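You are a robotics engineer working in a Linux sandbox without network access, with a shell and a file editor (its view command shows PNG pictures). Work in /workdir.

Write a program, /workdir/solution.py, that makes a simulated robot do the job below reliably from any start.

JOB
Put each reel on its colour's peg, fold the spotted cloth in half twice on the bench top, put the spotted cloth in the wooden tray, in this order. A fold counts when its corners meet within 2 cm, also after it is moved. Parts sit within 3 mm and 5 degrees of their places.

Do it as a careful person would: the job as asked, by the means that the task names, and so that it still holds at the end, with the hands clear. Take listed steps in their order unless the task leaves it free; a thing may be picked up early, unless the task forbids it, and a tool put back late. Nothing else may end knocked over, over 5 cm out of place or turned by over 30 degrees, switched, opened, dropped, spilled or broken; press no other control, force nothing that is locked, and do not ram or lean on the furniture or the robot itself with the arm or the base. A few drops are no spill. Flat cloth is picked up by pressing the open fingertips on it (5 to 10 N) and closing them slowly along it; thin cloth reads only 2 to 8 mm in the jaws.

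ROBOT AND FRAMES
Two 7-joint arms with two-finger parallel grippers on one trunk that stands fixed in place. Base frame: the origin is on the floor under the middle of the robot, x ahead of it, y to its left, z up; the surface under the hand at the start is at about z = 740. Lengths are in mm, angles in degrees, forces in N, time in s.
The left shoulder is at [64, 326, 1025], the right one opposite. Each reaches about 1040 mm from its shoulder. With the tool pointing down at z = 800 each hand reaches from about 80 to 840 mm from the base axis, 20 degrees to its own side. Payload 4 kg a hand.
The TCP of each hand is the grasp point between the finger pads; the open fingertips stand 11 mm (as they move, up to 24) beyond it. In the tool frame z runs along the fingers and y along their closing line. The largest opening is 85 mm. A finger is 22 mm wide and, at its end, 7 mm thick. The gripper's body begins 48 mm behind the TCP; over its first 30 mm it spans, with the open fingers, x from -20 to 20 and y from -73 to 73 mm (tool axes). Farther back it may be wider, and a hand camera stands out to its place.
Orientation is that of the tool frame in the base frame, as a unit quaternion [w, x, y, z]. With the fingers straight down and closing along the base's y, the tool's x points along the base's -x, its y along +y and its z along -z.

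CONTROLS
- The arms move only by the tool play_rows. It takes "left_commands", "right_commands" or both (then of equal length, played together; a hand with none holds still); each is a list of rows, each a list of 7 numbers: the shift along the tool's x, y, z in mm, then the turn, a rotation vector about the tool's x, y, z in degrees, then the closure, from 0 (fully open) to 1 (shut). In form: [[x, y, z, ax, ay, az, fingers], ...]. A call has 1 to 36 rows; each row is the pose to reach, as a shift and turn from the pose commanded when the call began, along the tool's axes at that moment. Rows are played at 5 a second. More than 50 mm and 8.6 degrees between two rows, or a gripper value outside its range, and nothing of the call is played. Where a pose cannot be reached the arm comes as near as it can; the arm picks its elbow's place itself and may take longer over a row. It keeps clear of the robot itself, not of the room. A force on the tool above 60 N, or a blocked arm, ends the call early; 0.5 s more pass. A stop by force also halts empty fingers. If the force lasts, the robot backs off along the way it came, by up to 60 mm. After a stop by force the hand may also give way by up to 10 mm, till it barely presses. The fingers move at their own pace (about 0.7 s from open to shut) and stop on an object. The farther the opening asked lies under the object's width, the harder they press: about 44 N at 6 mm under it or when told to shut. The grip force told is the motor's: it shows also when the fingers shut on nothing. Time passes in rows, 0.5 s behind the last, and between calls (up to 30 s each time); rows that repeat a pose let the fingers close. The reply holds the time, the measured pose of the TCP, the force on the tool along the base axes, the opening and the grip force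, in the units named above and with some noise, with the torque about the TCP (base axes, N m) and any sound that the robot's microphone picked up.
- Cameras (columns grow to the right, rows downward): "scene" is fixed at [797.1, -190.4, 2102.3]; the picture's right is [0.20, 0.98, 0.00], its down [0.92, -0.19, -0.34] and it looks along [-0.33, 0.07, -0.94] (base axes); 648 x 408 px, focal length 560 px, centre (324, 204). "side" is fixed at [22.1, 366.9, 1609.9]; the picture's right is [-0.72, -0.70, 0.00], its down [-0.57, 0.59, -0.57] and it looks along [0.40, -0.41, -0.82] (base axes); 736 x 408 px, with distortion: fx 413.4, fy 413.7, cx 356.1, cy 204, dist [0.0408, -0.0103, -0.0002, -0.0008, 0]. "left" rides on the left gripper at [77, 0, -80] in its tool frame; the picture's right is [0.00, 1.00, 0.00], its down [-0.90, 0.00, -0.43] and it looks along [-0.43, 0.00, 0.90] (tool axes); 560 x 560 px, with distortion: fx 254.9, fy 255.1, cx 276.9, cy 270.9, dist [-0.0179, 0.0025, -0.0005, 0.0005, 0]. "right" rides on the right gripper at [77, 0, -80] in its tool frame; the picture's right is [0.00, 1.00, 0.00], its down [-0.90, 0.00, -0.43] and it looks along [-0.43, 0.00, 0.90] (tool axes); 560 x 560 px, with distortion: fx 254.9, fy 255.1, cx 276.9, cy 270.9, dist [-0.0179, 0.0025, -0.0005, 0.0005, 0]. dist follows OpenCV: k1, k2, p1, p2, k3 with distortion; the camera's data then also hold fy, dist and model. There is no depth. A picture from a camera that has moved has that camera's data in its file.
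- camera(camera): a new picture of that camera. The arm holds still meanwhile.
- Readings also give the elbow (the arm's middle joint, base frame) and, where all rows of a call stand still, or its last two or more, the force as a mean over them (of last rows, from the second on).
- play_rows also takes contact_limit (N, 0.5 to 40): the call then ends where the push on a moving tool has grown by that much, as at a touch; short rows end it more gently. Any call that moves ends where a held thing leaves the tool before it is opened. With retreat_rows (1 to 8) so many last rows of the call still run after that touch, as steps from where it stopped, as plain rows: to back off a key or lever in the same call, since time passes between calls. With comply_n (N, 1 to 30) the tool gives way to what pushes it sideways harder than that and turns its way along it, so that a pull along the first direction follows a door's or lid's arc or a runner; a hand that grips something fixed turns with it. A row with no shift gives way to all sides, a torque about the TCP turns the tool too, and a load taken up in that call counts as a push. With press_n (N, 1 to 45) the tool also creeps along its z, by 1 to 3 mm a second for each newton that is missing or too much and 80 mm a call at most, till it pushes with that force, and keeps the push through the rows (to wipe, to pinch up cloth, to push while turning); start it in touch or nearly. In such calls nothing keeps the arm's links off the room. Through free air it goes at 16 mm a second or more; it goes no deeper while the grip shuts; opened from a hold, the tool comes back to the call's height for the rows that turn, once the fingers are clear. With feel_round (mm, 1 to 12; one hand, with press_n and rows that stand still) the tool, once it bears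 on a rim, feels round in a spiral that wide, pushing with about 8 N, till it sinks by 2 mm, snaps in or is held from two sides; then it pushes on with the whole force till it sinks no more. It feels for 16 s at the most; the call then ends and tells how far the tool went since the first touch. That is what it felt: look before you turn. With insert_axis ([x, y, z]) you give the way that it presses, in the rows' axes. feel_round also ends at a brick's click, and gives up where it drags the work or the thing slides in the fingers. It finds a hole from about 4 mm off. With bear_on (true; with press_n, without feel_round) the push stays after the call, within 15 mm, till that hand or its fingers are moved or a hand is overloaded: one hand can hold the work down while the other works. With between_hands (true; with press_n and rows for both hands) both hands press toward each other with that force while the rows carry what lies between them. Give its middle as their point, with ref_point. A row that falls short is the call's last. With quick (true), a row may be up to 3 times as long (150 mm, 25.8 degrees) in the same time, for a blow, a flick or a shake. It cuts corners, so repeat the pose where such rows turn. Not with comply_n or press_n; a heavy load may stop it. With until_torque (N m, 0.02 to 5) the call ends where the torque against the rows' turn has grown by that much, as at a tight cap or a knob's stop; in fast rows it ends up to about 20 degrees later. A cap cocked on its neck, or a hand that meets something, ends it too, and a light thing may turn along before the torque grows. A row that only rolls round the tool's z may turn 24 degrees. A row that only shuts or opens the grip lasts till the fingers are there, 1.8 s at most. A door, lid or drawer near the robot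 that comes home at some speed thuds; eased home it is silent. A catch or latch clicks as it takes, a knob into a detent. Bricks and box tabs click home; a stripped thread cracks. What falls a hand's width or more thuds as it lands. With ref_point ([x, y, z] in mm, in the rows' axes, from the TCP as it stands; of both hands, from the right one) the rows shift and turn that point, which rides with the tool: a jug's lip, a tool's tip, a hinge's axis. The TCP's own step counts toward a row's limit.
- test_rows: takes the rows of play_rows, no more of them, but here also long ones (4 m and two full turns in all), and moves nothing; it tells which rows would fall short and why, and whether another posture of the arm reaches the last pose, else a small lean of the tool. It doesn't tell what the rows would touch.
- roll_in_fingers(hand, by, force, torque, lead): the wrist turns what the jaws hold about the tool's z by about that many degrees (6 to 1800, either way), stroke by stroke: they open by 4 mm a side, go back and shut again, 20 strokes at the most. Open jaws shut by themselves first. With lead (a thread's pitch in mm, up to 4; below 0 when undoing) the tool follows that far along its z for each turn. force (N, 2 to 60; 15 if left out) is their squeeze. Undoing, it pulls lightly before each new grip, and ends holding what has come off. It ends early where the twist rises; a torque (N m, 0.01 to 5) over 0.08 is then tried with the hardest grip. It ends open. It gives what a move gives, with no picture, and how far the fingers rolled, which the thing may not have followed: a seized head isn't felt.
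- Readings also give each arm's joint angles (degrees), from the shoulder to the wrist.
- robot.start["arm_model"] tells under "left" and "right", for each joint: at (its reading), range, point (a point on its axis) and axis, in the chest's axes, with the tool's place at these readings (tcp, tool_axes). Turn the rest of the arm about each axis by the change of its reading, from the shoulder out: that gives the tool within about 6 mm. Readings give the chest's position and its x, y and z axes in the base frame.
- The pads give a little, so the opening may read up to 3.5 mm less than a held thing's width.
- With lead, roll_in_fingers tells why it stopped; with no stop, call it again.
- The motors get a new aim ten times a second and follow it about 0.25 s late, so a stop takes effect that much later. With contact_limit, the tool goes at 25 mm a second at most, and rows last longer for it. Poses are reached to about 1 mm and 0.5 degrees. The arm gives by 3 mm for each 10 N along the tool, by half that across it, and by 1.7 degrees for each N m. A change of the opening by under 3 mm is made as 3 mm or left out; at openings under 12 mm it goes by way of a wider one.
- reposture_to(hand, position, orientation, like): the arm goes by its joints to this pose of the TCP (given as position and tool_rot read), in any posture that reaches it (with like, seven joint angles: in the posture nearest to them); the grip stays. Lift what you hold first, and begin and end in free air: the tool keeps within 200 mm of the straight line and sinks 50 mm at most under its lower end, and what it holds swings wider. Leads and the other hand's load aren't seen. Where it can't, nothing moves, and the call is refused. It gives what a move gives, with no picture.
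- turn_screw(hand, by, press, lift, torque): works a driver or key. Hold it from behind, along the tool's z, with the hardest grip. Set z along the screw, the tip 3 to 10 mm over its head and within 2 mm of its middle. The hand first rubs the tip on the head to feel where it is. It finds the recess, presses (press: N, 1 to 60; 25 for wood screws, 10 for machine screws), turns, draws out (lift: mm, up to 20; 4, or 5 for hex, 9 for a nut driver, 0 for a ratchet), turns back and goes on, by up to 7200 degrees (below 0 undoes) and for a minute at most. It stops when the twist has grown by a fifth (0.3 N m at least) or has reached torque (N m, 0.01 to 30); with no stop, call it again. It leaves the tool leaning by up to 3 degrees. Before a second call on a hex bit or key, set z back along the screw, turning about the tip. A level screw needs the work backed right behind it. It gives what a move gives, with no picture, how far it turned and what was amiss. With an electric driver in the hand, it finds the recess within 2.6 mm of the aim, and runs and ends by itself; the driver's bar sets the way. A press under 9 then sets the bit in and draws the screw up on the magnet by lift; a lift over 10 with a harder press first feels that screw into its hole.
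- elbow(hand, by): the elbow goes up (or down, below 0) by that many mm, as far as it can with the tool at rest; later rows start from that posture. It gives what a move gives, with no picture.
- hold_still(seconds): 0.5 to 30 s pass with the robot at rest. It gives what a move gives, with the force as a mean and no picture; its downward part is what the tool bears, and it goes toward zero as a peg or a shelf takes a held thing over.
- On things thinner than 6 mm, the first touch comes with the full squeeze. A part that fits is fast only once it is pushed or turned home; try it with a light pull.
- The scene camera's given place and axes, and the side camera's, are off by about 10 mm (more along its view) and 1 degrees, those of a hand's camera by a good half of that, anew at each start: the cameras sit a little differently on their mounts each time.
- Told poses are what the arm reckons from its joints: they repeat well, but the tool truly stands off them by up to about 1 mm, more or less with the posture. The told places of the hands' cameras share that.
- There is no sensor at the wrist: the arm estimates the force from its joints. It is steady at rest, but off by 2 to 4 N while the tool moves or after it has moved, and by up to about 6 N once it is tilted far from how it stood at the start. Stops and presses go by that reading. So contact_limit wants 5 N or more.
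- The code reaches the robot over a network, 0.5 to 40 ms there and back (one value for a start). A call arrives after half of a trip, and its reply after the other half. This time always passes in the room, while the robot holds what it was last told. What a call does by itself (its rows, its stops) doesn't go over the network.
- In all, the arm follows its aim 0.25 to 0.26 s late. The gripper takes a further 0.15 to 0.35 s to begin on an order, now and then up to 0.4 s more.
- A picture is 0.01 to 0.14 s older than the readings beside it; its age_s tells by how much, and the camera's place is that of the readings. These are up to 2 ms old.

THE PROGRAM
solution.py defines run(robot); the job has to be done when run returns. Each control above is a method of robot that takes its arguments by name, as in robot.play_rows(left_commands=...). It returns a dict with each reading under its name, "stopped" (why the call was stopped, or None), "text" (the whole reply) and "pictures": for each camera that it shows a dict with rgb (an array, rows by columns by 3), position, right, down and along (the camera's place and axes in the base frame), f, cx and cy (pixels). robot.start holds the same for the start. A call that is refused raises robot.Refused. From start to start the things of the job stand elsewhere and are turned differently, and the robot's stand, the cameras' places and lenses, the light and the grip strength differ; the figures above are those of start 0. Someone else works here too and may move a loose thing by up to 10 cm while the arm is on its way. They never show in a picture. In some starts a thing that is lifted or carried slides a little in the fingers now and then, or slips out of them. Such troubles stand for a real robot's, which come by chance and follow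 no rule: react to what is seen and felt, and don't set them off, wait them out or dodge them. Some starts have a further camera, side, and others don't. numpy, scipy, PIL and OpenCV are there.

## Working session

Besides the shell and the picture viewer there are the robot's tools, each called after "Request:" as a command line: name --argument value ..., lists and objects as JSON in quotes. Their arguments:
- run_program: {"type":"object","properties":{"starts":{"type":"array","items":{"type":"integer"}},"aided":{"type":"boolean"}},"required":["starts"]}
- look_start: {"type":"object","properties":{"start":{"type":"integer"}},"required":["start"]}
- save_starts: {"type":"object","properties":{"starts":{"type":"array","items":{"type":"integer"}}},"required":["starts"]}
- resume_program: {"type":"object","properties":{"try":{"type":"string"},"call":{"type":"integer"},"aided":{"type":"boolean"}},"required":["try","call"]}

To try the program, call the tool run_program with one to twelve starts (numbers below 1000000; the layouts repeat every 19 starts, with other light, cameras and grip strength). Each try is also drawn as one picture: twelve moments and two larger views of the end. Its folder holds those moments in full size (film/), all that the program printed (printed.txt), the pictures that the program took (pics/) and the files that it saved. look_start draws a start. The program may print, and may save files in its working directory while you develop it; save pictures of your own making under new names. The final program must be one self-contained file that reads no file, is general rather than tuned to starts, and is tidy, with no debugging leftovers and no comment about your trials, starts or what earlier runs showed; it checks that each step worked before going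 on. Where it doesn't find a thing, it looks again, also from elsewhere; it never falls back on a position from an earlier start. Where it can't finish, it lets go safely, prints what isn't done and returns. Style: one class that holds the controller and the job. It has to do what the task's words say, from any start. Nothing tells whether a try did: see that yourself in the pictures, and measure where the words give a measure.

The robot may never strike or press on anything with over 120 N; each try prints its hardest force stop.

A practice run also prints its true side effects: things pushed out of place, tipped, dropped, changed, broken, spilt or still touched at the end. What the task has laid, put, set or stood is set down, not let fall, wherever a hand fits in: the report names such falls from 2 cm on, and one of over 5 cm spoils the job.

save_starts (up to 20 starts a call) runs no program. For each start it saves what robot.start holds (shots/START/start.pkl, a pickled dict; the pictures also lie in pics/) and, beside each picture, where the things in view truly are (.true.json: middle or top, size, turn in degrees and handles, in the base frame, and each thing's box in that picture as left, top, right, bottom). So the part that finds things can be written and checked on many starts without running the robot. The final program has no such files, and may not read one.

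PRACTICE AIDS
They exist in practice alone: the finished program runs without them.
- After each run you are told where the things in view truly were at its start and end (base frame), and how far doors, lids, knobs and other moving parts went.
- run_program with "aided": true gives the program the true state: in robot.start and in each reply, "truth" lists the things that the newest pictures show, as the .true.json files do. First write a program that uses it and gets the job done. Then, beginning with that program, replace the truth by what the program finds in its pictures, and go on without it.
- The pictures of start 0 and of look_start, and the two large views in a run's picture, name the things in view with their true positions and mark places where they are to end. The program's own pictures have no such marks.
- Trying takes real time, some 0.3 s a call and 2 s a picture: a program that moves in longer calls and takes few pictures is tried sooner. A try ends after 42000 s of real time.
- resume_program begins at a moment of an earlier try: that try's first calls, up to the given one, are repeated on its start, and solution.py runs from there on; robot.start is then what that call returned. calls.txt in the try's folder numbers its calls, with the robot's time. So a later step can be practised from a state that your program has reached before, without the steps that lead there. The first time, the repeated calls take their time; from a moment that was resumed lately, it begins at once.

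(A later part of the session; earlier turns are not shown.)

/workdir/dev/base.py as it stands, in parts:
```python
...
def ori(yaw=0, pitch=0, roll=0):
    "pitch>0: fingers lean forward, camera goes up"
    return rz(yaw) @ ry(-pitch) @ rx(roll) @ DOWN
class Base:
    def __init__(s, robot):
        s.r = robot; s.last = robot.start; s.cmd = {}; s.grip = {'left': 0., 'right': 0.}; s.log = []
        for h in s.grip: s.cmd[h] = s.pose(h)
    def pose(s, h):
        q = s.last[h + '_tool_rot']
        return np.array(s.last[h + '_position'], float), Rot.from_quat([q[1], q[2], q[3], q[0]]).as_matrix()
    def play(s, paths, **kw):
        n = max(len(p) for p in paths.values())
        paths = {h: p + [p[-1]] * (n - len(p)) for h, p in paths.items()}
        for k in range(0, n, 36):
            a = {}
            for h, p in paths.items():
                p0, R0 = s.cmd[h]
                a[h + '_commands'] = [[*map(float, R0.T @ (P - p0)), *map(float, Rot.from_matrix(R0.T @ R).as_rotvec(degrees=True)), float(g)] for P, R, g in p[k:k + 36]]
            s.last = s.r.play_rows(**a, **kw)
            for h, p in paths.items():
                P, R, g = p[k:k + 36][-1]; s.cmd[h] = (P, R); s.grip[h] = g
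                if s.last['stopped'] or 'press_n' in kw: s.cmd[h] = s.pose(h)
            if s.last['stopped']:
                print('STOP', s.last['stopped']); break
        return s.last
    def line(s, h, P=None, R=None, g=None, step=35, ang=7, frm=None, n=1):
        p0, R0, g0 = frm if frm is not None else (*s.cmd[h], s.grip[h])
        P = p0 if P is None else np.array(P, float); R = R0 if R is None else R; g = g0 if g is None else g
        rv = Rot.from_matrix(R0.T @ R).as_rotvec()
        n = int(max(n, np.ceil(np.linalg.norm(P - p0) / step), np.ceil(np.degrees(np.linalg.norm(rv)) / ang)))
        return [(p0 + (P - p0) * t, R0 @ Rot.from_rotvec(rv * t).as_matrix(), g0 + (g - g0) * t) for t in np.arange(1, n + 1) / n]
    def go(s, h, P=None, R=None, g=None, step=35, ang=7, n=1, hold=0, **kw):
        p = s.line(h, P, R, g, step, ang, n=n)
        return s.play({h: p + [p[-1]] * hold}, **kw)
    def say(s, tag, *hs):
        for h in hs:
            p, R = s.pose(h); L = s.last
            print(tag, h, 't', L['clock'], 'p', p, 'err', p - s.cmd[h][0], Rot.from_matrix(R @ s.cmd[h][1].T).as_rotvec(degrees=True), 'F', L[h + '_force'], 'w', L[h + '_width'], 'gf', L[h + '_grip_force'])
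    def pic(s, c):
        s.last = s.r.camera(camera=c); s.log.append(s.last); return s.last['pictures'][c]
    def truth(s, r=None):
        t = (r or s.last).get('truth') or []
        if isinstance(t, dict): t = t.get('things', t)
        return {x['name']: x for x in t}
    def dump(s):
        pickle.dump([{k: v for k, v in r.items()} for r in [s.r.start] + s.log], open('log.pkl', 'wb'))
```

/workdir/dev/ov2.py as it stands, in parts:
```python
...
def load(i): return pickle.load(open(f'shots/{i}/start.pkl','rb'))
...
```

View /workdir/runs/004_start0/film.png

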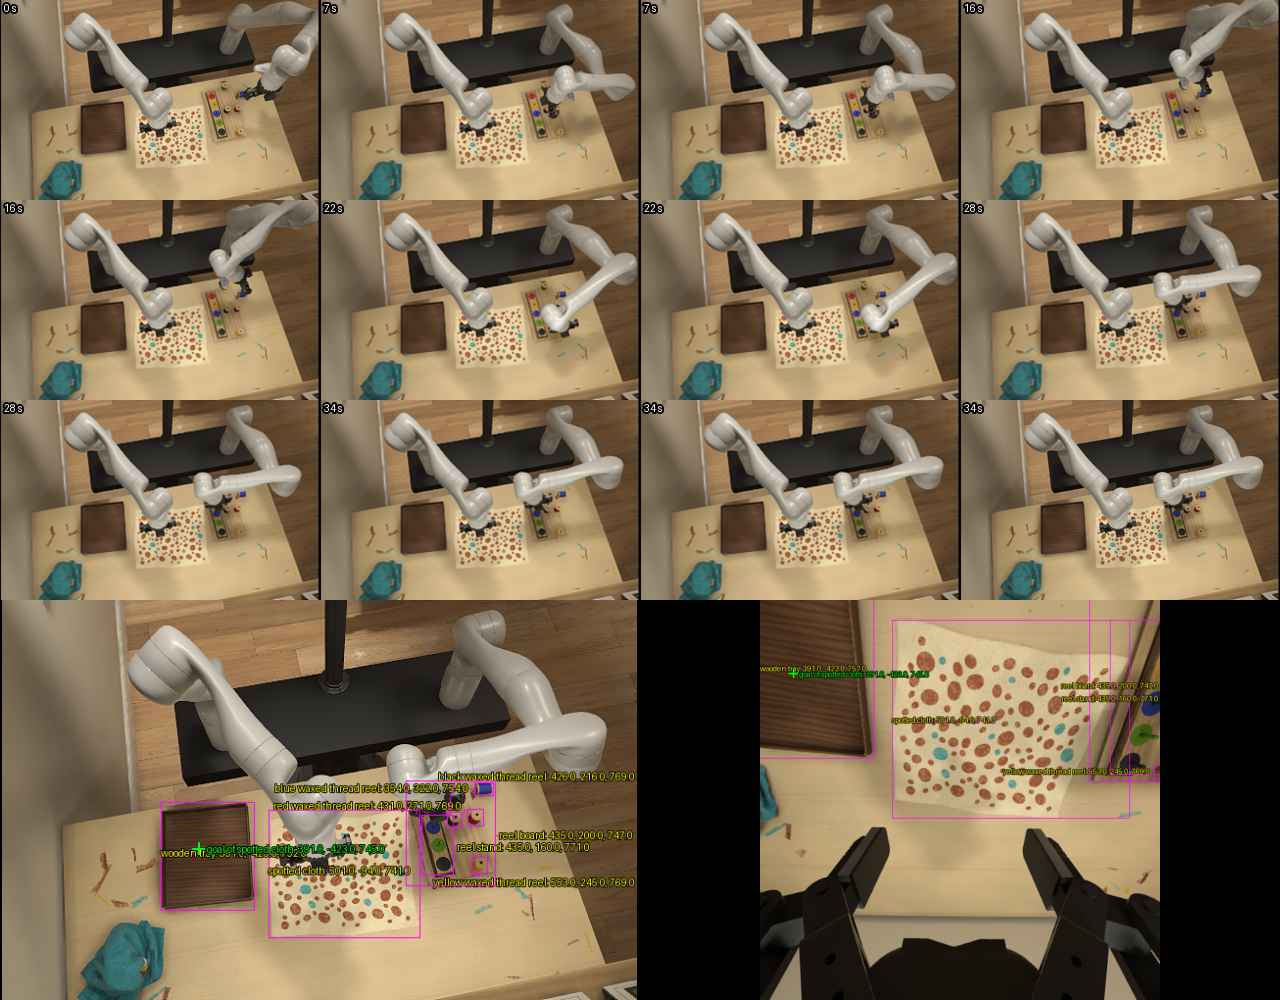

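```bash
cd /workdir; cat > dev/mont.py <<'E'
import sys, cv2, numpy as np, glob, os
def mont(files, out, cols=3, scale=1.0):
    ims=[]
    for f in files:
        im=cv2.imread(f) if isinstance(f,str) else f
        if scale!=1: im=cv2.resize(im,None,fx=scale,fy=scale,interpolation=cv2.INTER_AREA if scale<1 else cv2.INTER_CUBIC)
        if isinstance(f,str): cv2.putText(im,os.path.basename(f)[:-4],(5,18),0,0.55,(255,255,255),2)
        ims.append(im)
    H=max(i.shape[0] for i in ims);W=max(i.shape[1] for i in ims)
    ims=[cv2.copyMakeBorder(i,0,H-i.shape[0],0,W-i.shape[1],0) for i in ims]
    cols=min(cols,len(ims))
    while len(ims)%cols: ims.append(np.zeros_like(ims[0]))
    cv2.imwrite(out,np.vstack([np.hstack(ims[k:k+cols]) for k in range(0,len(ims),cols)]))
if __name__=='__main__':
    mont(sys.argv[3:],'/workdir/view/a.png',int(sys.argv[1]),float(sys.argv[2]))
E
cd runs/004_start0/pics; python3 ../../../dev/mont.py 3 1 004_left.png 007_left.png 011_left.png 021_left.png 028_left.png 032_left.png; cd /workdir; python3 - <<'E'
import pickle
for i in range(38):
    s=pickle.load(open(f'shots/{i}/start.pkl','rb'))
    print(i,s['left_joint angles'],s['right_joint angles'], s['arm_model']['left']['point'][0])
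E
```

```text
0 [135.3, -47.4, 81.5, 93.9, 46.8, 93.6, 126.0] [-1.4, 31.1, -36.8, 77.8, 18.4, 77.1, 144.4] [60.0, 330.0, -128.4]
1 [11.3, 35.3, -27.5, 71.4, 15.9, 76.9, 142.0] [-36.4, 32.7, -73.1, 89.6, 31.6, 81.2, 141.0] [60.0, 330.0, -128.4]
2 [6.3, 18.1, -28.9, 81.4, 8.7, 82.7, 144.8] [-13.4, 31.8, -51.6, 80.4, 24.9, 79.6, 141.6] [60.0, 330.0, -128.4]
3 [2.8, 22.0, -37.1, 85.0, 13.4, 77.5, 139.2] [-26.2, 28.6, -60.7, 82.9, 24.9, 82.9, 145.5] [60.0, 330.0, -128.4]
4 [-0.4, 17.2, -34.4, 86.0, 9.7, 79.8, 145.5] [-13.3, 28.9, -49.1, 77.6, 21.6, 83.0, 145.2] [60.0, 330.0, -128.4]
5 [-6.9, 13.3, -36.6, 85.1, 7.9, 84.2, 150.2] [-34.4, 39.2, -65.3, 80.6, 35.5, 82.2, 149.7] [60.0, 330.0, -128.4]
6 [-8.6, 27.7, -37.8, 85.1, 17.2, 73.1, 148.8] [-30.9, 35.3, -69.3, 90.8, 33.6, 77.5, 137.6] [60.0, 330.0, -128.4]
7 [-8.1, 21.6, -28.3, 88.3, 10.7, 72.8, 158.5] [-19.9, 33.3, -61.3, 80.6, 29.0, 82.9, 139.3] [60.0, 330.0, -128.4]
8 [-31.1, 18.1, -50.6, 82.6, 13.9, 85.9, 160.9] [10.5, 20.6, -27.6, 80.0, 9.4, 81.7, 141.9] [60.0, 330.0, -128.4]
9 [139.1, -48.2, 83.8, 92.9, 47.9, 92.6, 124.6] [16.3, 22.5, -23.8, 75.2, 8.9, 84.1, 140.6] [60.0, 330.0, -128.4]
10 [-10.9, 22.9, -31.3, 91.4, 12.4, 69.2, 157.1] [3.1, 32.7, -34.7, 74.3, 18.3, 78.4, 142.9] [60.0, 330.0, -128.4]
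11 [-6.2, 19.7, -24.6, 85.7, 8.3, 76.4, 160.9] [-25.4, 30.6, -64.8, 78.8, 27.5, 87.4, 142.5] [60.0, 330.0, -128.4]
12 [-13.3, 23.0, -34.0, 92.1, 13.5, 69.1, 156.5] [-11.7, 17.4, -47.0, 86.9, 12.8, 81.2, 144.0] [60.0, 330.0, -128.4]
13 [-4.3, 32.5, -41.4, 79.7, 21.5, 75.8, 142.1] [-44.5, 33.0, -83.7, 86.3, 32.7, 89.6, 141.9] [60.0, 330.0, -128.4]
14 [-10.3, 28.9, -42.7, 82.8, 19.8, 76.0, 146.4] [-34.3, 20.4, -73.8, 87.2, 19.5, 87.0, 140.4] [60.0, 330.0, -128.4]
15 [-33.0, 26.0, -62.8, 86.0, 23.1, 82.1, 149.4] [-9.3, 31.0, -47.1, 77.5, 22.4, 80.9, 143.0] [60.0, 330.0, -128.4]
16 [-9.5, 23.0, -33.5, 84.3, 12.9, 76.5, 155.1] [-15.6, 16.5, -49.7, 87.5, 12.6, 81.9, 145.4] [60.0, 330.0, -128.4]
17 [-0.8, 14.1, -30.9, 84.4, 7.2, 83.7, 149.8] [-18.6, 15.5, -51.0, 88.8, 12.0, 81.4, 146.7] [60.0, 330.0, -128.4]
18 [22.7, 23.4, -16.9, 73.1, 6.7, 84.5, 141.0] [-40.7, 31.6, -79.5, 84.0, 31.1, 89.6, 142.8] [60.0, 330.0, -128.4]
19 [-35.7, 32.6, -75.0, 85.5, 31.6, 85.7, 140.8] [11.0, 35.4, -29.3, 69.2, 16.7, 79.5, 141.4] [60.0, 330.0, -128.4]
20 [7.7, 34.6, -32.9, 69.3, 18.2, 81.0, 141.3] [-32.2, 33.1, -69.7, 88.5, 31.3, 80.4, 140.1] [60.0, 330.0, -128.4]
21 [0.4, 30.3, -33.0, 78.7, 16.4, 75.8, 146.2] [-33.4, 32.8, -71.4, 87.2, 31.2, 82.4, 140.7] [60.0, 330.0, -128.4]
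22 [-4.0, 28.5, -38.0, 75.5, 17.3, 81.7, 146.9] [-34.9, 33.9, -76.5, 84.0, 32.9, 87.5, 139.3] [60.0, 330.0, -128.4]
23 [-1.8, 32.2, -41.4, 72.6, 20.8, 82.6, 142.3] [-26.6, 34.0, -63.9, 89.5, 31.2, 76.1, 139.0] [60.0, 330.0, -128.4]
24 [-11.3, 28.7, -46.7, 77.0, 20.6, 82.9, 145.7] [-44.1, 39.7, -86.6, 93.4, 39.7, 85.1, 134.4] [60.0, 330.0, -128.4]
25 [4.1, 20.3, -34.4, 81.7, 11.4, 81.4, 141.4] [-24.1, 30.3, -59.0, 86.2, 26.4, 78.3, 143.2] [60.0, 330.0, -128.4]
26 [-29.2, 24.6, -58.1, 83.5, 20.9, 83.4, 151.1] [-25.7, 32.8, -65.4, 83.3, 29.6, 82.8, 140.5] [60.0, 330.0, -128.4]
27 [-28.0, 37.8, -56.4, 79.7, 31.4, 78.9, 151.3] [1.3, 34.6, -39.5, 74.4, 21.5, 78.4, 140.1] [60.0, 330.0, -128.4]
28 [-45.6, 39.3, -95.3, 84.0, 39.5, 98.0, 135.3] [17.0, 23.7, -22.9, 80.0, 9.2, 78.1, 139.9] [60.0, 330.0, -128.4]
29 [-13.4, 26.3, -45.4, 78.0, 18.5, 83.2, 148.9] [1.9, 34.4, -39.2, 73.1, 21.2, 79.6, 140.3] [60.0, 330.0, -128.4]
30 [-11.2, 28.7, -41.5, 86.4, 19.5, 72.2, 147.2] [-22.7, 33.0, -60.8, 85.4, 29.0, 78.5, 139.9] [60.0, 330.0, -128.4]
31 [-9.1, 31.1, -43.4, 83.8, 21.8, 73.7, 143.6] [-27.9, 31.3, -68.1, 79.9, 28.9, 87.6, 141.8] [60.0, 330.0, -128.4]
32 [18.5, 23.2, -20.7, 79.3, 8.2, 79.0, 140.8] [-41.6, 34.1, -82.1, 86.6, 33.7, 88.3, 140.1] [60.0, 330.0, -128.4]
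33 [-2.5, 19.9, -41.6, 81.4, 13.0, 83.7, 141.1] [-26.2, 32.9, -61.2, 90.6, 29.7, 74.3, 140.8] [60.0, 330.0, -128.4]
34 [-7.2, 20.1, -24.9, 88.8, 8.7, 73.1, 161.0] [-8.7, 18.6, -44.9, 87.9, 13.2, 79.0, 142.8] [60.0, 330.0, -128.4]
35 [3.8, 15.6, -27.8, 84.6, 7.3, 81.6, 148.2] [-10.4, 18.7, -47.4, 86.5, 13.8, 80.9, 142.4] [60.0, 330.0, -128.4]
36 [-0.8, 17.2, -35.5, 83.7, 10.0, 82.3, 145.2] [-18.9, 29.6, -56.4, 78.0, 24.4, 85.0, 144.0] [60.0, 330.0, -128.4]
37 [20.9, 23.1, -19.5, 70.6, 7.5, 87.5, 140.7] [-46.5, 37.4, -87.9, 91.6, 37.6, 87.5, 137.2] [60.0, 330.0, -128.4]
```

View /workdir/view/a.png

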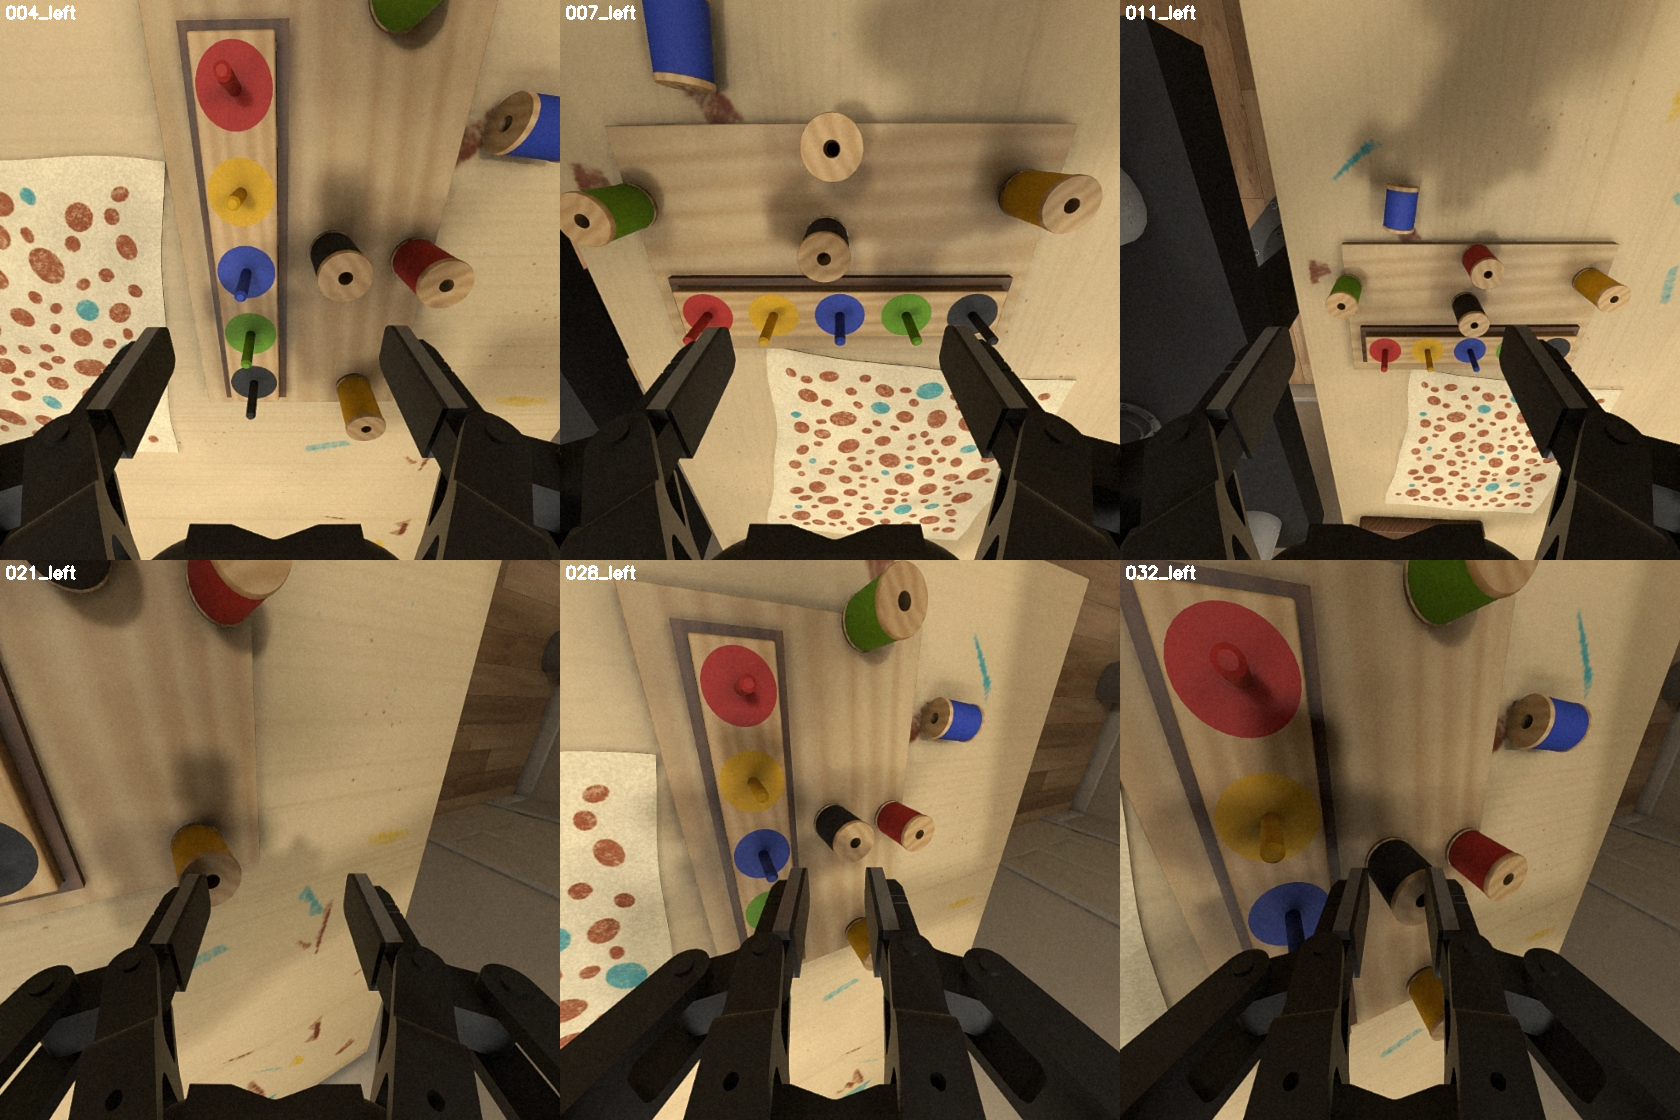

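```bash
cd /workdir; cat > dev/kin.py <<'E'
class Kin:
    def __init__(s, start, h):
        m = start['arm_model'][h]; C = np.array(start['chest axes']).T; o = np.array(start['chest position'])
        s.q0 = np.array(m['at']); s.lim = np.array(m['range'])
        s.pt = np.array(m['point']) @ C.T + o; s.ax = np.array(m['axis']) @ C.T
        s.ax /= np.linalg.norm(s.ax, axis=1)[:, None]
        s.tcp = C @ np.array(m['tcp']) + o; s.R = Rot.from_matrix(C @ np.array(m['tool_axes']).T).as_matrix()
    def fk(s, q):
        Rs = Rot.from_rotvec(s.ax * np.radians(q - s.q0)[:, None]).as_matrix()
        R = np.eye(3); t = np.zeros(3); pts = []; axs = []
        for Ri, p, a in zip(Rs, s.pt, s.ax):
            pts.append(R @ p + t); axs.append(R @ a)
            t = t + R @ (p - Ri @ p); R = R @ Ri
        return R @ s.tcp + t, R @ s.R, np.array(pts), np.array(axs)
    def ik(s, P, R, q, like=None, it=40):
        q = np.array(q, float); lo, hi = s.lim[:, 0] + 3, s.lim[:, 1] - 3
        for k in range(it):
            p, Q, pts, axs = s.fk(q)
            e = np.r_[(P - p) / 300, Rot.from_matrix(R @ Q.T).as_rotvec()]
            J = np.vstack([np.cross(axs, p - pts).T / 300, axs.T])
            Ji = J.T @ np.linalg.inv(J @ J.T + 1e-3 * np.eye(6))
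            d = Ji @ e
            if like is not None and k < it - 8: d += 0.4 * (np.eye(7) - Ji @ J) @ np.radians((like - q) * [1, 1, 1, 1, 1, 1, 0.2])
            elif np.linalg.norm(e) < 1e-3: break
            q = np.clip(q + np.degrees(d) / max(1, np.abs(d).max() / 0.5), lo, hi)
        return q, np.linalg.norm(e) < 4e-3
E
python3 - <<'E'
exec(open('/workdir/dev/base.py').read()); exec(open('/workdir/dev/kin.py').read())
s0=pickle.load(open('/workdir/shots/0/start.pkl','rb'))
for h in ['left','right']:
    K=Kin(s0,h)
    for i in [1,9,10,13]:
        s=pickle.load(open(f'/workdir/shots/{i}/start.pkl','rb'))
        print(h,K.fk(np.array(s[h+'_joint angles']))[0]-s[h+'_position'], s['arm_model'][h]['axis'][0])
K=Kin(s0,'left'); like=np.array([-10,25,-35,85,15,75,150.])
for P in [(435,200,800),(235,246,780),(300,240,780),(700,140,780),(385,60,800)]:
    for yaw in [0,-45,-90,-135,45,90]:
        t=time.time(); q,ok=K.ik(np.array(P),ori(yaw),like,like); print(P,yaw,q,ok,round(time.time()-t,3))
E
```

```text
left [ 0.3 -0.3  0.5] [0.0, 0.0, -1.0]
left [ 0.  -0.1 -0. ] [0.0, 0.0, -1.0]
left [ 0.2 -0.  -0.5] [0.0, 0.0, -1.0]
left [-0.2 -0.3 -0.1] [0.0, 0.0, -1.0]
right [-0.  -0.2  0.3] [0.0, 0.0, 1.0]
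right [-0.1  0.3 -0.1] [0.0, 0.0, 1.0]
right [-0.4 -0.4  0.5] [0.0, 0.0, 1.0]
right [-0.3  0.   0.1] [0.0, 0.0, 1.0]
(435, 200, 800) 0 [ -2.3  37.6 -30.5 113.9  31.3  36.7 131.4] True 0.006
(435, 200, 800) -45 [ -5.4  39.  -35.2 113.9  35.9  38.3 172. ] True 0.006
(435, 200, 800) -90 [-25.   68.2 -82.1 113.3  72.5  74.7 172. ] False 0.006
(435, 200, 800) -135 [-24.5  82.4 -96.7 113.3  80.5  93.  172. ] False 0.006
(435, 200, 800) 45 [  0.   36.7 -26.9 114.   27.7  35.6  89.8] True 0.005
(435, 200, 800) 90 [  2.6  35.9 -23.2 114.2  24.   34.6  48.2] True 0.005
(235, 246, 780) 0 [ 19.6  23.6  -7.1 142.   29.8   5.7 124.2] False 0.006
(235, 246, 780) -45 [ 16.4  24.  -11.2 142.   42.7   6.7 155.9] False 0.006
(235, 246, 780) -90 [ -9.3  32.7 -46.5 142.   77.5  23.7 161.4] False 0.006
(235, 246, 780) -135 [-24.5  63.8 -85.8 142.   79.7  64.9 172. ] False 0.006
(235, 246, 780) 45 [ 21.6  23.4  -4.5 142.   19.9   5.3  89.4] False 0.006
(235, 246, 780) 90 [ 23.3  23.2  -2.5 142.   11.2   5.1  53.4] False 0.006
(300, 240, 780) 0 [  5.3  29.4 -19.6 140.5  40.   14.9 118.5] True 0.005
(300, 240, 780) -45 [ -0.3  30.9 -27.1 140.3  50.   17.8 153. ] True 0.005
(300, 240, 780) -90 [-18.9  42.  -55.6 139.8  70.9  35.7 172. ] False 0.006
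(300, 240, 780) -135 [-27.8  75.3 -91.9 139.6  79.1  80.1 172. ] False 0.006
(300, 240, 780) 45 [  9.7  28.6 -13.7 140.7  30.   13.1  83.8] True 0.005
(300, 240, 780) 90 [ 13.2  28.1  -9.1 140.8  20.8  12.1  48.3] True 0.005
(700, 140, 780) 0 [  8.   66.2 -25.   48.2  24.4  69.6 152.4] True 0.005
(700, 140, 780) -45 [  0.2  73.6 -56.1  47.6  54.4  78.2 172. ] False 0.006
(700, 140, 780) -90 [ -2.3  79.5 -74.2  47.5  71.7  85.6 172. ] False 0.006
(700, 140, 780) -135 [ -2.7  81.1 -78.8  47.6  75.9  87.6 172. ] False 0.006
(700, 140, 780) 45 [  8.5  66.  -23.3  48.2  22.8  69.3 108.1] True 0.005
(700, 140, 780) 90 [  9.   65.7 -21.7  48.4  21.1  68.9  63.8] True 0.005
(385, 60, 800) 0 [ 16.5  40.9 -34.3 108.9  34.3  40.8 108.9] True 0.005
(385, 60, 800) -45 [ 14.6  41.9 -37.5 108.9  37.3  42.1 151.2] True 0.005
(385, 60, 800) -90 [  1.1  55.8 -64.7 108.5  60.6  59.1 172. ] False 0.006
(385, 60, 800) -135 [ -2.7  80.8 -94.1 108.4  80.1  90.9 172. ] False 0.006
(385, 60, 800) 45 [ 18.5  39.9 -31.  109.   31.2  39.7  66.8] True 0.005
(385, 60, 800) 90 [ 20.8  39.  -27.6 109.1  27.9  38.6  24.7] True 0.005
```

```bash
cd /workdir; python3 - <<'E'
s=open('dev/base.py').read()
s=s.replace("""                if s.last['stopped'] or 'press_n' in kw: s.cmd[h] = s.pose(h)
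""","""                pm, Rm = s.pose(h); dp = np.linalg.norm(pm - P); dr = np.degrees(Rot.from_matrix(Rm @ R.T).magnitude())
                if s.last['stopped']: s.cmd[h] = (pm, Rm)
                elif 'press_n' in kw: s.cmd[h] = (P + R[:, 2] * ((pm - P) @ R[:, 2] + 0.3 * kw['press_n']), R)
                elif dp > 4 or dr > 2: print('SHORT', h, dp, dr, [l for l in s.last['text'].split('\\n') if not l.startswith(('left_', 'right_', 'chest'))]); s.cmd[h] = (pm, Rm)
""")
s=s.replace("s.last = s.r.camera(camera=c); s.log.append(s.last); return s.last['pictures'][c]","r = s.r.camera(camera=c); r['state'] = {k: v for k, v in s.last.items() if k not in ('pictures', 'text')}; s.log.append(r); s.seen = r; return r['pictures'][c]")
s=s.replace("(r or s.last).get('truth')","(r or s.seen).get('truth')").replace("s.log = []","s.log = []; s.seen = robot.start; s.kin = {h: Kin(robot.start, h) for h in s.grip} if 'arm_model' in robot.start else None")
s+='''    def both(s, PL, PR, RL=None, RR=None, g=None, step=35, ang=7, n=1, hold=0, **kw):
        n = max(n, len(s.line('left', PL, RL, g, step, ang)), len(s.line('right', PR, RR, g, step, ang)))
        a = s.line('left', PL, RL, g, step, ang, n=n); b = s.line('right', PR, RR, g, step, ang, n=n)
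        return s.play({'left': a + [a[-1]] * hold, 'right': b + [b[-1]] * hold}, **kw)
    def jump(s, h, P, R, like=(-10, 25, -35, 85, 15, 75, 0)):
        like = np.array(like, float); best = None
        for q7 in (-120, 0, 120):
            q, ok = s.kin[h].ik(np.array(P, float), R, np.r_[like[:6], q7], like)
            if ok and (best is None or np.abs(q - like)[:6].sum() < np.abs(best - like)[:6].sum()): best = q
        x, y, z, w = Rot.from_matrix(R).as_quat()
        s.last = s.r.reposture_to(hand=h, position=[float(v) for v in P], orientation=[float(w), float(x), float(y), float(z)], like=[float(v) for v in best])
        s.cmd[h] = (np.array(P, float), R)
        print('jump', h, best, s.last[h + '_joint angles'], s.last['stopped'])
    def corners(s, cam='side'):
        s.pic(cam); c = s.truth().get('spotted cloth')
        if c is None: print('cloth unseen'); return None
        C = np.array(c['own_corners']); print('corners', C.tolist(), 'top', c['top_z'], 'open', c['lies_open'], {k: v for k, v in c.items() if k not in ('corners', 'own_corners', 'name', 'top_z', 'lies_open')}); return C
def G(w): return float(np.clip(1 - w / 85., 0, 1))
def unit(v): return np.array(v, float) / np.linalg.norm(v)
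'''
open('dev/base.py','w').write(s)
E
cat > dev/e2.py <<'E'
def run(robot):
    s = Base(robot)
    C = np.array(s.truth()['spotted cloth']['own_corners'])
    nl, nr, fr, fl = C
    u = unit((nl + nr - fl - fr) * [1, 1, 0]); v = np.cross(u, [0, 0, 1]); yaw = np.degrees(np.arctan2(-u[1], -u[0]))
    Z = np.array([0, 0, 1.])
    PL = fl + u * 14 - v * 14; PR = fr + u * 14 + v * 14; PL[2] = PR[2] = 740
    s.jump('left', PL + Z * 200, ori(yaw + 90)); s.jump('right', PR + Z * 200, ori(yaw - 90))
    s.both(PL + Z * 35, PR + Z * 35, g=G(40), hold=2); s.say('above', 'left', 'right')
    s.pic('left'); s.pic('right')
    for h, P in (('left', PL), ('right', PR)):
        s.go(h, P + Z * 10, step=3, contact_limit=5); s.say('touch', h); print(s.last['text'][-300:])
        s.go(h, n=3, press_n=7); s.say('press', h); print([l for l in s.last['text'].split('\n') if not l.startswith(('left_', 'right_', 'chest'))])
        s.pic(h)
        s.go(h, g=1, n=10, hold=3, press_n=7); s.say('shut', h); s.pic(h)
        s.go(h, P + Z * 50, step=10); s.say('lift', h); s.pic(h)
    s.corners()
    L = np.linalg.norm(nl - fl) - 28
    def arc(t): return u * L * (1 - np.cos(t)) / 2 + Z * (30 + 0.4 * L * np.sin(t))
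    for ts in (np.linspace(0.4, np.pi / 2, 10), np.linspace(np.pi / 2, 2.6, 10), np.linspace(2.6, np.pi, 8)):
        s.play({'left': [(PL + arc(t), s.cmd['left'][1], 1) for t in ts], 'right': [(PR + arc(t), s.cmd['right'][1], 1) for t in ts]})
        s.say('arc', 'left', 'right'); s.corners(); s.pic('left'); s.pic('right')
    s.both(None, None, g=G(40), n=4, hold=2); s.pic('left'); s.pic('right')
    s.both(s.cmd['left'][0] + Z * 100, s.cmd['right'][0] + Z * 100, step=20); s.pic('left'); s.pic('right'); s.corners()
    s.dump()
E
cat dev/base.py dev/kin.py dev/e2.py > solution.py
```

```text
(no output)
```

Request:
run_program --starts '[0]' --aided true

```text
start 0: the program ran to its end; ended at 41 s after 39 calls; force stops 0; side effects: none; picture: runs/005_start0/film.png
truly, at the start (base frame, mm): red waxed thread reel middle [431.0, 271.0, 769.0], turned -25.0 degrees; yellow waxed thread reel middle [553.0, 245.0, 769.0], turned -90.0 degrees; blue waxed thread reel middle [354.0, 322.0, 754.0], turned 174.0 degrees; green waxed thread reel middle [299.0, 238.0, 769.0], turned -101.0 degrees; black waxed thread reel middle [426.0, 216.0, 769.0], turned -104.0 degrees; spotted cloth middle [501.0, -94.0, 741.0], its own corners [[370.0, 112.0, 741.0], [327.0, -248.0, 741.0], [624.0, -292.0, 741.0], [667.0, 68.0, 742.0]], 100% lying open; bench top top [635.0, -155.0, 740.0], turned -90.0 degrees; sewing tray top [391.0, -423.0, 745.0], turned -95.0 degrees; reel board middle [435.0, 200.0, 747.0], turned -90.0 degrees; reel stand middle [435.0, 160.0, 771.0], turned -90.0 degrees; wooden tray middle [391.0, -423.0, 752.0], turned -95.0 degrees
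truly, at the end (base frame, mm): red waxed thread reel middle [431.0, 271.0, 769.0], turned -25.0 degrees; yellow waxed thread reel middle [553.0, 245.0, 769.0], turned -90.0 degrees; blue waxed thread reel middle [354.0, 322.0, 754.0], turned 174.0 degrees; green waxed thread reel middle [299.0, 238.0, 769.0], turned -101.0 degrees; black waxed thread reel middle [426.0, 216.0, 769.0], turned -104.0 degrees; spotted cloth middle [418.0, -81.0, 743.0], its own corners [[399.0, 109.0, 741.0], [344.0, -247.0, 741.0], [354.0, -249.0, 746.0], [380.0, 108.0, 753.0]], 50% lying open; bench top top [635.0, -155.0, 740.0], turned -90.0 degrees; sewing tray top [391.0, -423.0, 745.0], turned -95.0 degrees; reel stand middle [435.0, 160.0, 771.0], turned -90.0 degrees; reel board middle [435.0, 200.0, 747.0], turned -90.0 degrees; wooden tray middle [391.0, -423.0, 752.0], turned -95.0 degrees
e row's line, as far along as the tool got
touch right t 22.3 p [ 612.6 -276.   764. ] err [0. 0. 0.] [0. 0. 0.] F [0.4, -0.1, 1.3] w 39.6 gf 0.0
bout the tool's z of: [290.0, -140.0]
chest position: [-0.1, -0.1, 1024.7]
chest axes: [[1.0, 0.0, 0.0], [0.0, 1.0, 0.0], [0.0, 0.0, 1.0]]
stopped in row 7 (right hand): the force on the tool changed by as much as was asked; the commanded pose now lies on the row's line, as far along as the tool got
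press right t 23.4 p [ 612.5 -276.   763.8] err [-0.1 -0.   2.1] [-0.  -0.2  0.1] F [0.7, -0.6, 6.2] w 40.0 gf 0.7
['clock: 23.4', "right joints allow a turn about the tool's z of: [290.0, -140.0]"]
shut right t 28.3 p [ 613.1 -274.9  765.7] err [0.5 1.1 2.1] [ 0.1 -0.2 -0.1] F [-0.1, 0.2, 6.6] w 2.4 gf 43.7
lift right t 29.5 p [ 610.7 -276.2  787.2] err [-1.5 -0.1 -2.8] [-0.  -0.  -0.1] F [1.2, 1.8, -1.8] w 2.0 gf 44.0
corners [[391.0, 111.0, 741.0], [346.0, -248.0, 741.0], [610.0, -287.0, 763.0], [652.0, 65.0, 764.0]] top 778.0 open 0.97 {'centre': [518.0, -94.0, 744.0]}
SHORT right 4.118174133674418 0.11461049042238347 ['clock: 32.1', "left joints allow a turn about the tool's z of: [150.0, -290.0]", "right joints allow a turn about the tool's z of: [310.0, -170.0]"]
arc left t 32.1 p [515.5  76.5 875.9] err [-0.9  0.3 -3. ] [-0.3 -0.2  0.2] F [1.5, -0.9, -2.0] w 2.4 gf 26.7
arc right t 32.1 p [ 475.9 -255.4  875.2] err [0. 0. 0.] [0. 0. 0.] F [2.1, 1.3, 0.3] w 2.0 gf 43.9
corners [[390.0, 111.0, 741.0], [347.0, -248.0, 741.0], [476.0, -266.0, 851.0], [517.0, 85.0, 852.0]] top 866.0 open 0.55 {'centre': [473.0, -87.0, 774.0]}
arc left t 34.7 p [400.4  92.8 822.3] err [-0.7 -0.4 -3.8] [-0.3 -0.3  0.2] F [1.9, -0.4, -0.1] w 2.4 gf 26.2
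arc right t 34.7 p [ 361.7 -239.8  825.2] err [-0.5 -0.7 -0.9] [0. 0. 0.] F [2.7, 0.9, 0.0] w 2.4 gf 43.6
corners [[390.0, 111.0, 741.0], [347.0, -248.0, 741.0], [361.0, -251.0, 801.0], [402.0, 101.0, 799.0]] top 814.0 open 0.44 {'centre': [422.0, -80.0, 755.0]}
arc left t 36.8 p [381.2  95.2 766.6] err [-0.6 -0.9 -3.4] [-0.3 -0.3  0.2] F [0.4, 0.1, 0.8] w 2.4 gf 26.2
arc right t 36.8 p [ 343.7 -237.   769.5] err [ 0.8 -0.8 -0.5] [-0.  -0.  -0.2] F [1.2, 0.0, 0.7] w 2.4 gf 43.5
corners [[392.0, 110.0, 741.0], [345.0, -248.0, 741.0], [343.0, -248.0, 745.0], [383.0, 104.0, 743.0]] top 759.0 open 0.48 {'centre': [417.0, -80.0, 744.0]}
corners [[399.0, 109.0, 741.0], [344.0, -247.0, 741.0], [354.0, -249.0, 746.0], [380.0, 108.0, 753.0]] top 760.0 open 0.5 {'centre': [418.0, -81.0, 743.0]}
```

```bash
cd /workdir; d=$(ls -d runs/*/ | tail -1); echo $d; cat $d/printed.txt | cut -c1-330; ls $d/pics/*.png | xargs -n1 basename | tr '\n' ' '
```

```text
runs/005_start0/
jump left [ 15.9  56.3 -30.   40.4  24.7  87.5  63.6] [16.0, 56.0, -28.9, 40.8, 23.6, 86.9, 63.8] None
jump right [-10.8  42.  -32.   71.   21.8  72.9  60.8] [-11.1, 42.0, -32.2, 71.1, 21.7, 72.9, 60.8] None
above left t 13.1 p [650.7  55.8 775.1] err [-0.4 -0.4  0.1] [ 0.1  0.2 -0. ] F [1.4, 1.1, 0.2] w 39.6 gf 0.1
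above right t 13.1 p [ 611.7 -275.2  774.9] err [-0.5  0.9 -0.1] [ 0.   0.  -0.1] F [0.8, -0.7, 0.3] w 39.6 gf 0.1
STOP stopped in row 6 (left hand): the force on the tool changed by as much as was asked; the commanded pose now lies on the row's line, as far along as the tool got
touch left t 14.9 p [651.4  56.3 763.9] err [0. 0. 0.] [0. 0. 0.] F [0.1, 1.0, 0.9] w 39.6 gf 0.3
about the tool's z of: [130.0, -270.0]
chest position: [-0.1, -0.1, 1024.7]
chest axes: [[1.0, 0.0, 0.0], [0.0, 1.0, 0.0], [0.0, 0.0, 1.0]]
stopped in row 6 (left hand): the force on the tool changed by as much as was asked; the commanded pose now lies on the row's line, as far along as the tool got
press left t 16.0 p [651.9  56.  763.5] err [ 0.5 -0.3  2.1] [ 0.1  0.1 -0. ] F [-1.4, 1.9, 6.8] w 40.0 gf 1.4
['clock: 16.0', "left joints allow a turn about the tool's z of: [130.0, -270.0]"]
shut left t 19.3 p [651.9  55.1 765.4] err [ 0.5 -1.2  2.1] [-0.4 -0.4  0.3] F [-1.4, 0.6, 7.2] w 2.4 gf 26.7
lift left t 20.4 p [650.7  56.4 788. ] err [-0.4  0.2 -2. ] [-0.3 -0.2  0.2] F [1.4, -0.5, -1.7] w 2.4 gf 26.1
STOP stopped in row 7 (right hand): the force on the tool changed by as much as was asked; the commanded pose now lies on the row's line, as far along as the tool got
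touch right t 22.3 p [ 612.6 -276.   764. ] err [0. 0. 0.] [0. 0. 0.] F [0.4, -0.1, 1.3] w 39.6 gf 0.0
bout the tool's z of: [290.0, -140.0]
chest position: [-0.1, -0.1, 1024.7]
chest axes: [[1.0, 0.0, 0.0], [0.0, 1.0, 0.0], [0.0, 0.0, 1.0]]
stopped in row 7 (right hand): the force on the tool changed by as much as was asked; the commanded pose now lies on the row's line, as far along as the tool got
press right t 23.4 p [ 612.5 -276.   763.8] err [-0.1 -0.   2.1] [-0.  -0.2  0.1] F [0.7, -0.6, 6.2] w 40.0 gf 0.7
['clock: 23.4', "right joints allow a turn about the tool's z of: [290.0, -140.0]"]
shut right t 28.3 p [ 613.1 -274.9  765.7] err [0.5 1.1 2.1] [ 0.1 -0.2 -0.1] F [-0.1, 0.2, 6.6] w 2.4 gf 43.7
lift right t 29.5 p [ 610.7 -276.2  787.2] err [-1.5 -0.1 -2.8] [-0.  -0.  -0.1] F [1.2, 1.8, -1.8] w 2.0 gf 44.0
corners [[391.0, 111.0, 741.0], [346.0, -248.0, 741.0], [610.0, -287.0, 763.0], [652.0, 65.0, 764.0]] top 778.0 open 0.97 {'centre': [518.0, -94.0, 744.0]}
SHORT right 4.118174133674418 0.11461049042238347 ['clock: 32.1', "left joints allow a turn about the tool's z of: [150.0, -290.0]", "right joints allow a turn about the tool's z of: [310.0, -170.0]"]
arc left t 32.1 p [515.5  76.5 875.9] err [-0.9  0.3 -3. ] [-0.3 -0.2  0.2] F [1.5, -0.9, -2.0] w 2.4 gf 26.7
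arc right t 32.1 p [ 475.9 -255.4  875.2] err [0. 0. 0.] [0. 0. 0.] F [2.1, 1.3, 0.3] w 2.0 gf 43.9
corners [[390.0, 111.0, 741.0], [347.0, -248.0, 741.0], [476.0, -266.0, 851.0], [517.0, 85.0, 852.0]] top 866.0 open 0.55 {'centre': [473.0, -87.0, 774.0]}
arc left t 34.7 p [400.4  92.8 822.3] err [-0.7 -0.4 -3.8] [-0.3 -0.3  0.2] F [1.9, -0.4, -0.1] w 2.4 gf 26.2
arc right t 34.7 p [ 361.7 -239.8  825.2] err [-0.5 -0.7 -0.9] [0. 0. 0.] F [2.7, 0.9, 0.0] w 2.4 gf 43.6
corners [[390.0, 111.0, 741.0], [347.0, -248.0, 741.0], [361.0, -251.0, 801.0], [402.0, 101.0, 799.0]] top 814.0 open 0.44 {'centre': [422.0, -80.0, 755.0]}
arc left t 36.8 p [381.2  95.2 766.6] err [-0.6 -0.9 -3.4] [-0.3 -0.3  0.2] F [0.4, 0.1, 0.8] w 2.4 gf 26.2
arc right t 36.8 p [ 343.7 -237.   769.5] err [ 0.8 -0.8 -0.5] [-0.  -0.  -0.2] F [1.2, 0.0, 0.7] w 2.4 gf 43.5
corners [[392.0, 110.0, 741.0], [345.0, -248.0, 741.0], [343.0, -248.0, 745.0], [383.0, 104.0, 743.0]] top 759.0 open 0.48 {'centre': [417.0, -80.0, 744.0]}
corners [[399.0, 109.0, 741.0], [344.0, -247.0, 741.0], [354.0, -249.0, 746.0], [380.0, 108.0, 753.0]] top 760.0 open 0.5 {'centre': [418.0, -81.0, 743.0]}
000_left.png 000_right.png 000_scene.png 000_side.png 006_left.png 007_right.png 010_left.png 013_left.png 015_left.png 018_right.png 021_right.png 023_right.png 024_side.png 026_side.png 027_left.png 028_right.png 031_side.png 032_left.png 033_right.png 035_side.png 036_left.png 037_right.png 040_left.png 041_right.png 043_left.png 044_right.png 045_side.png 
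```

```bash
cd /workdir/runs/005_start0/pics; python3 - <<'E'
import sys; sys.path.insert(0,'/workdir/dev')
from mont import *
fs='007_right 018_right 021_right 023_right 028_right 037_right 041_right 044_right 036_left 043_left'.split()
ims=[cv2.imread(f+'.png')[60:480,80:480].copy() for f in fs]
for f in ['026_side','045_side']: ims.append(cv2.resize(cv2.imread(f+'.png')[90:300,230:430],(400,420),interpolation=cv2.INTER_CUBIC))
mont(ims,'/workdir/view/a.png',4)
E
```

```text
(no output)
```

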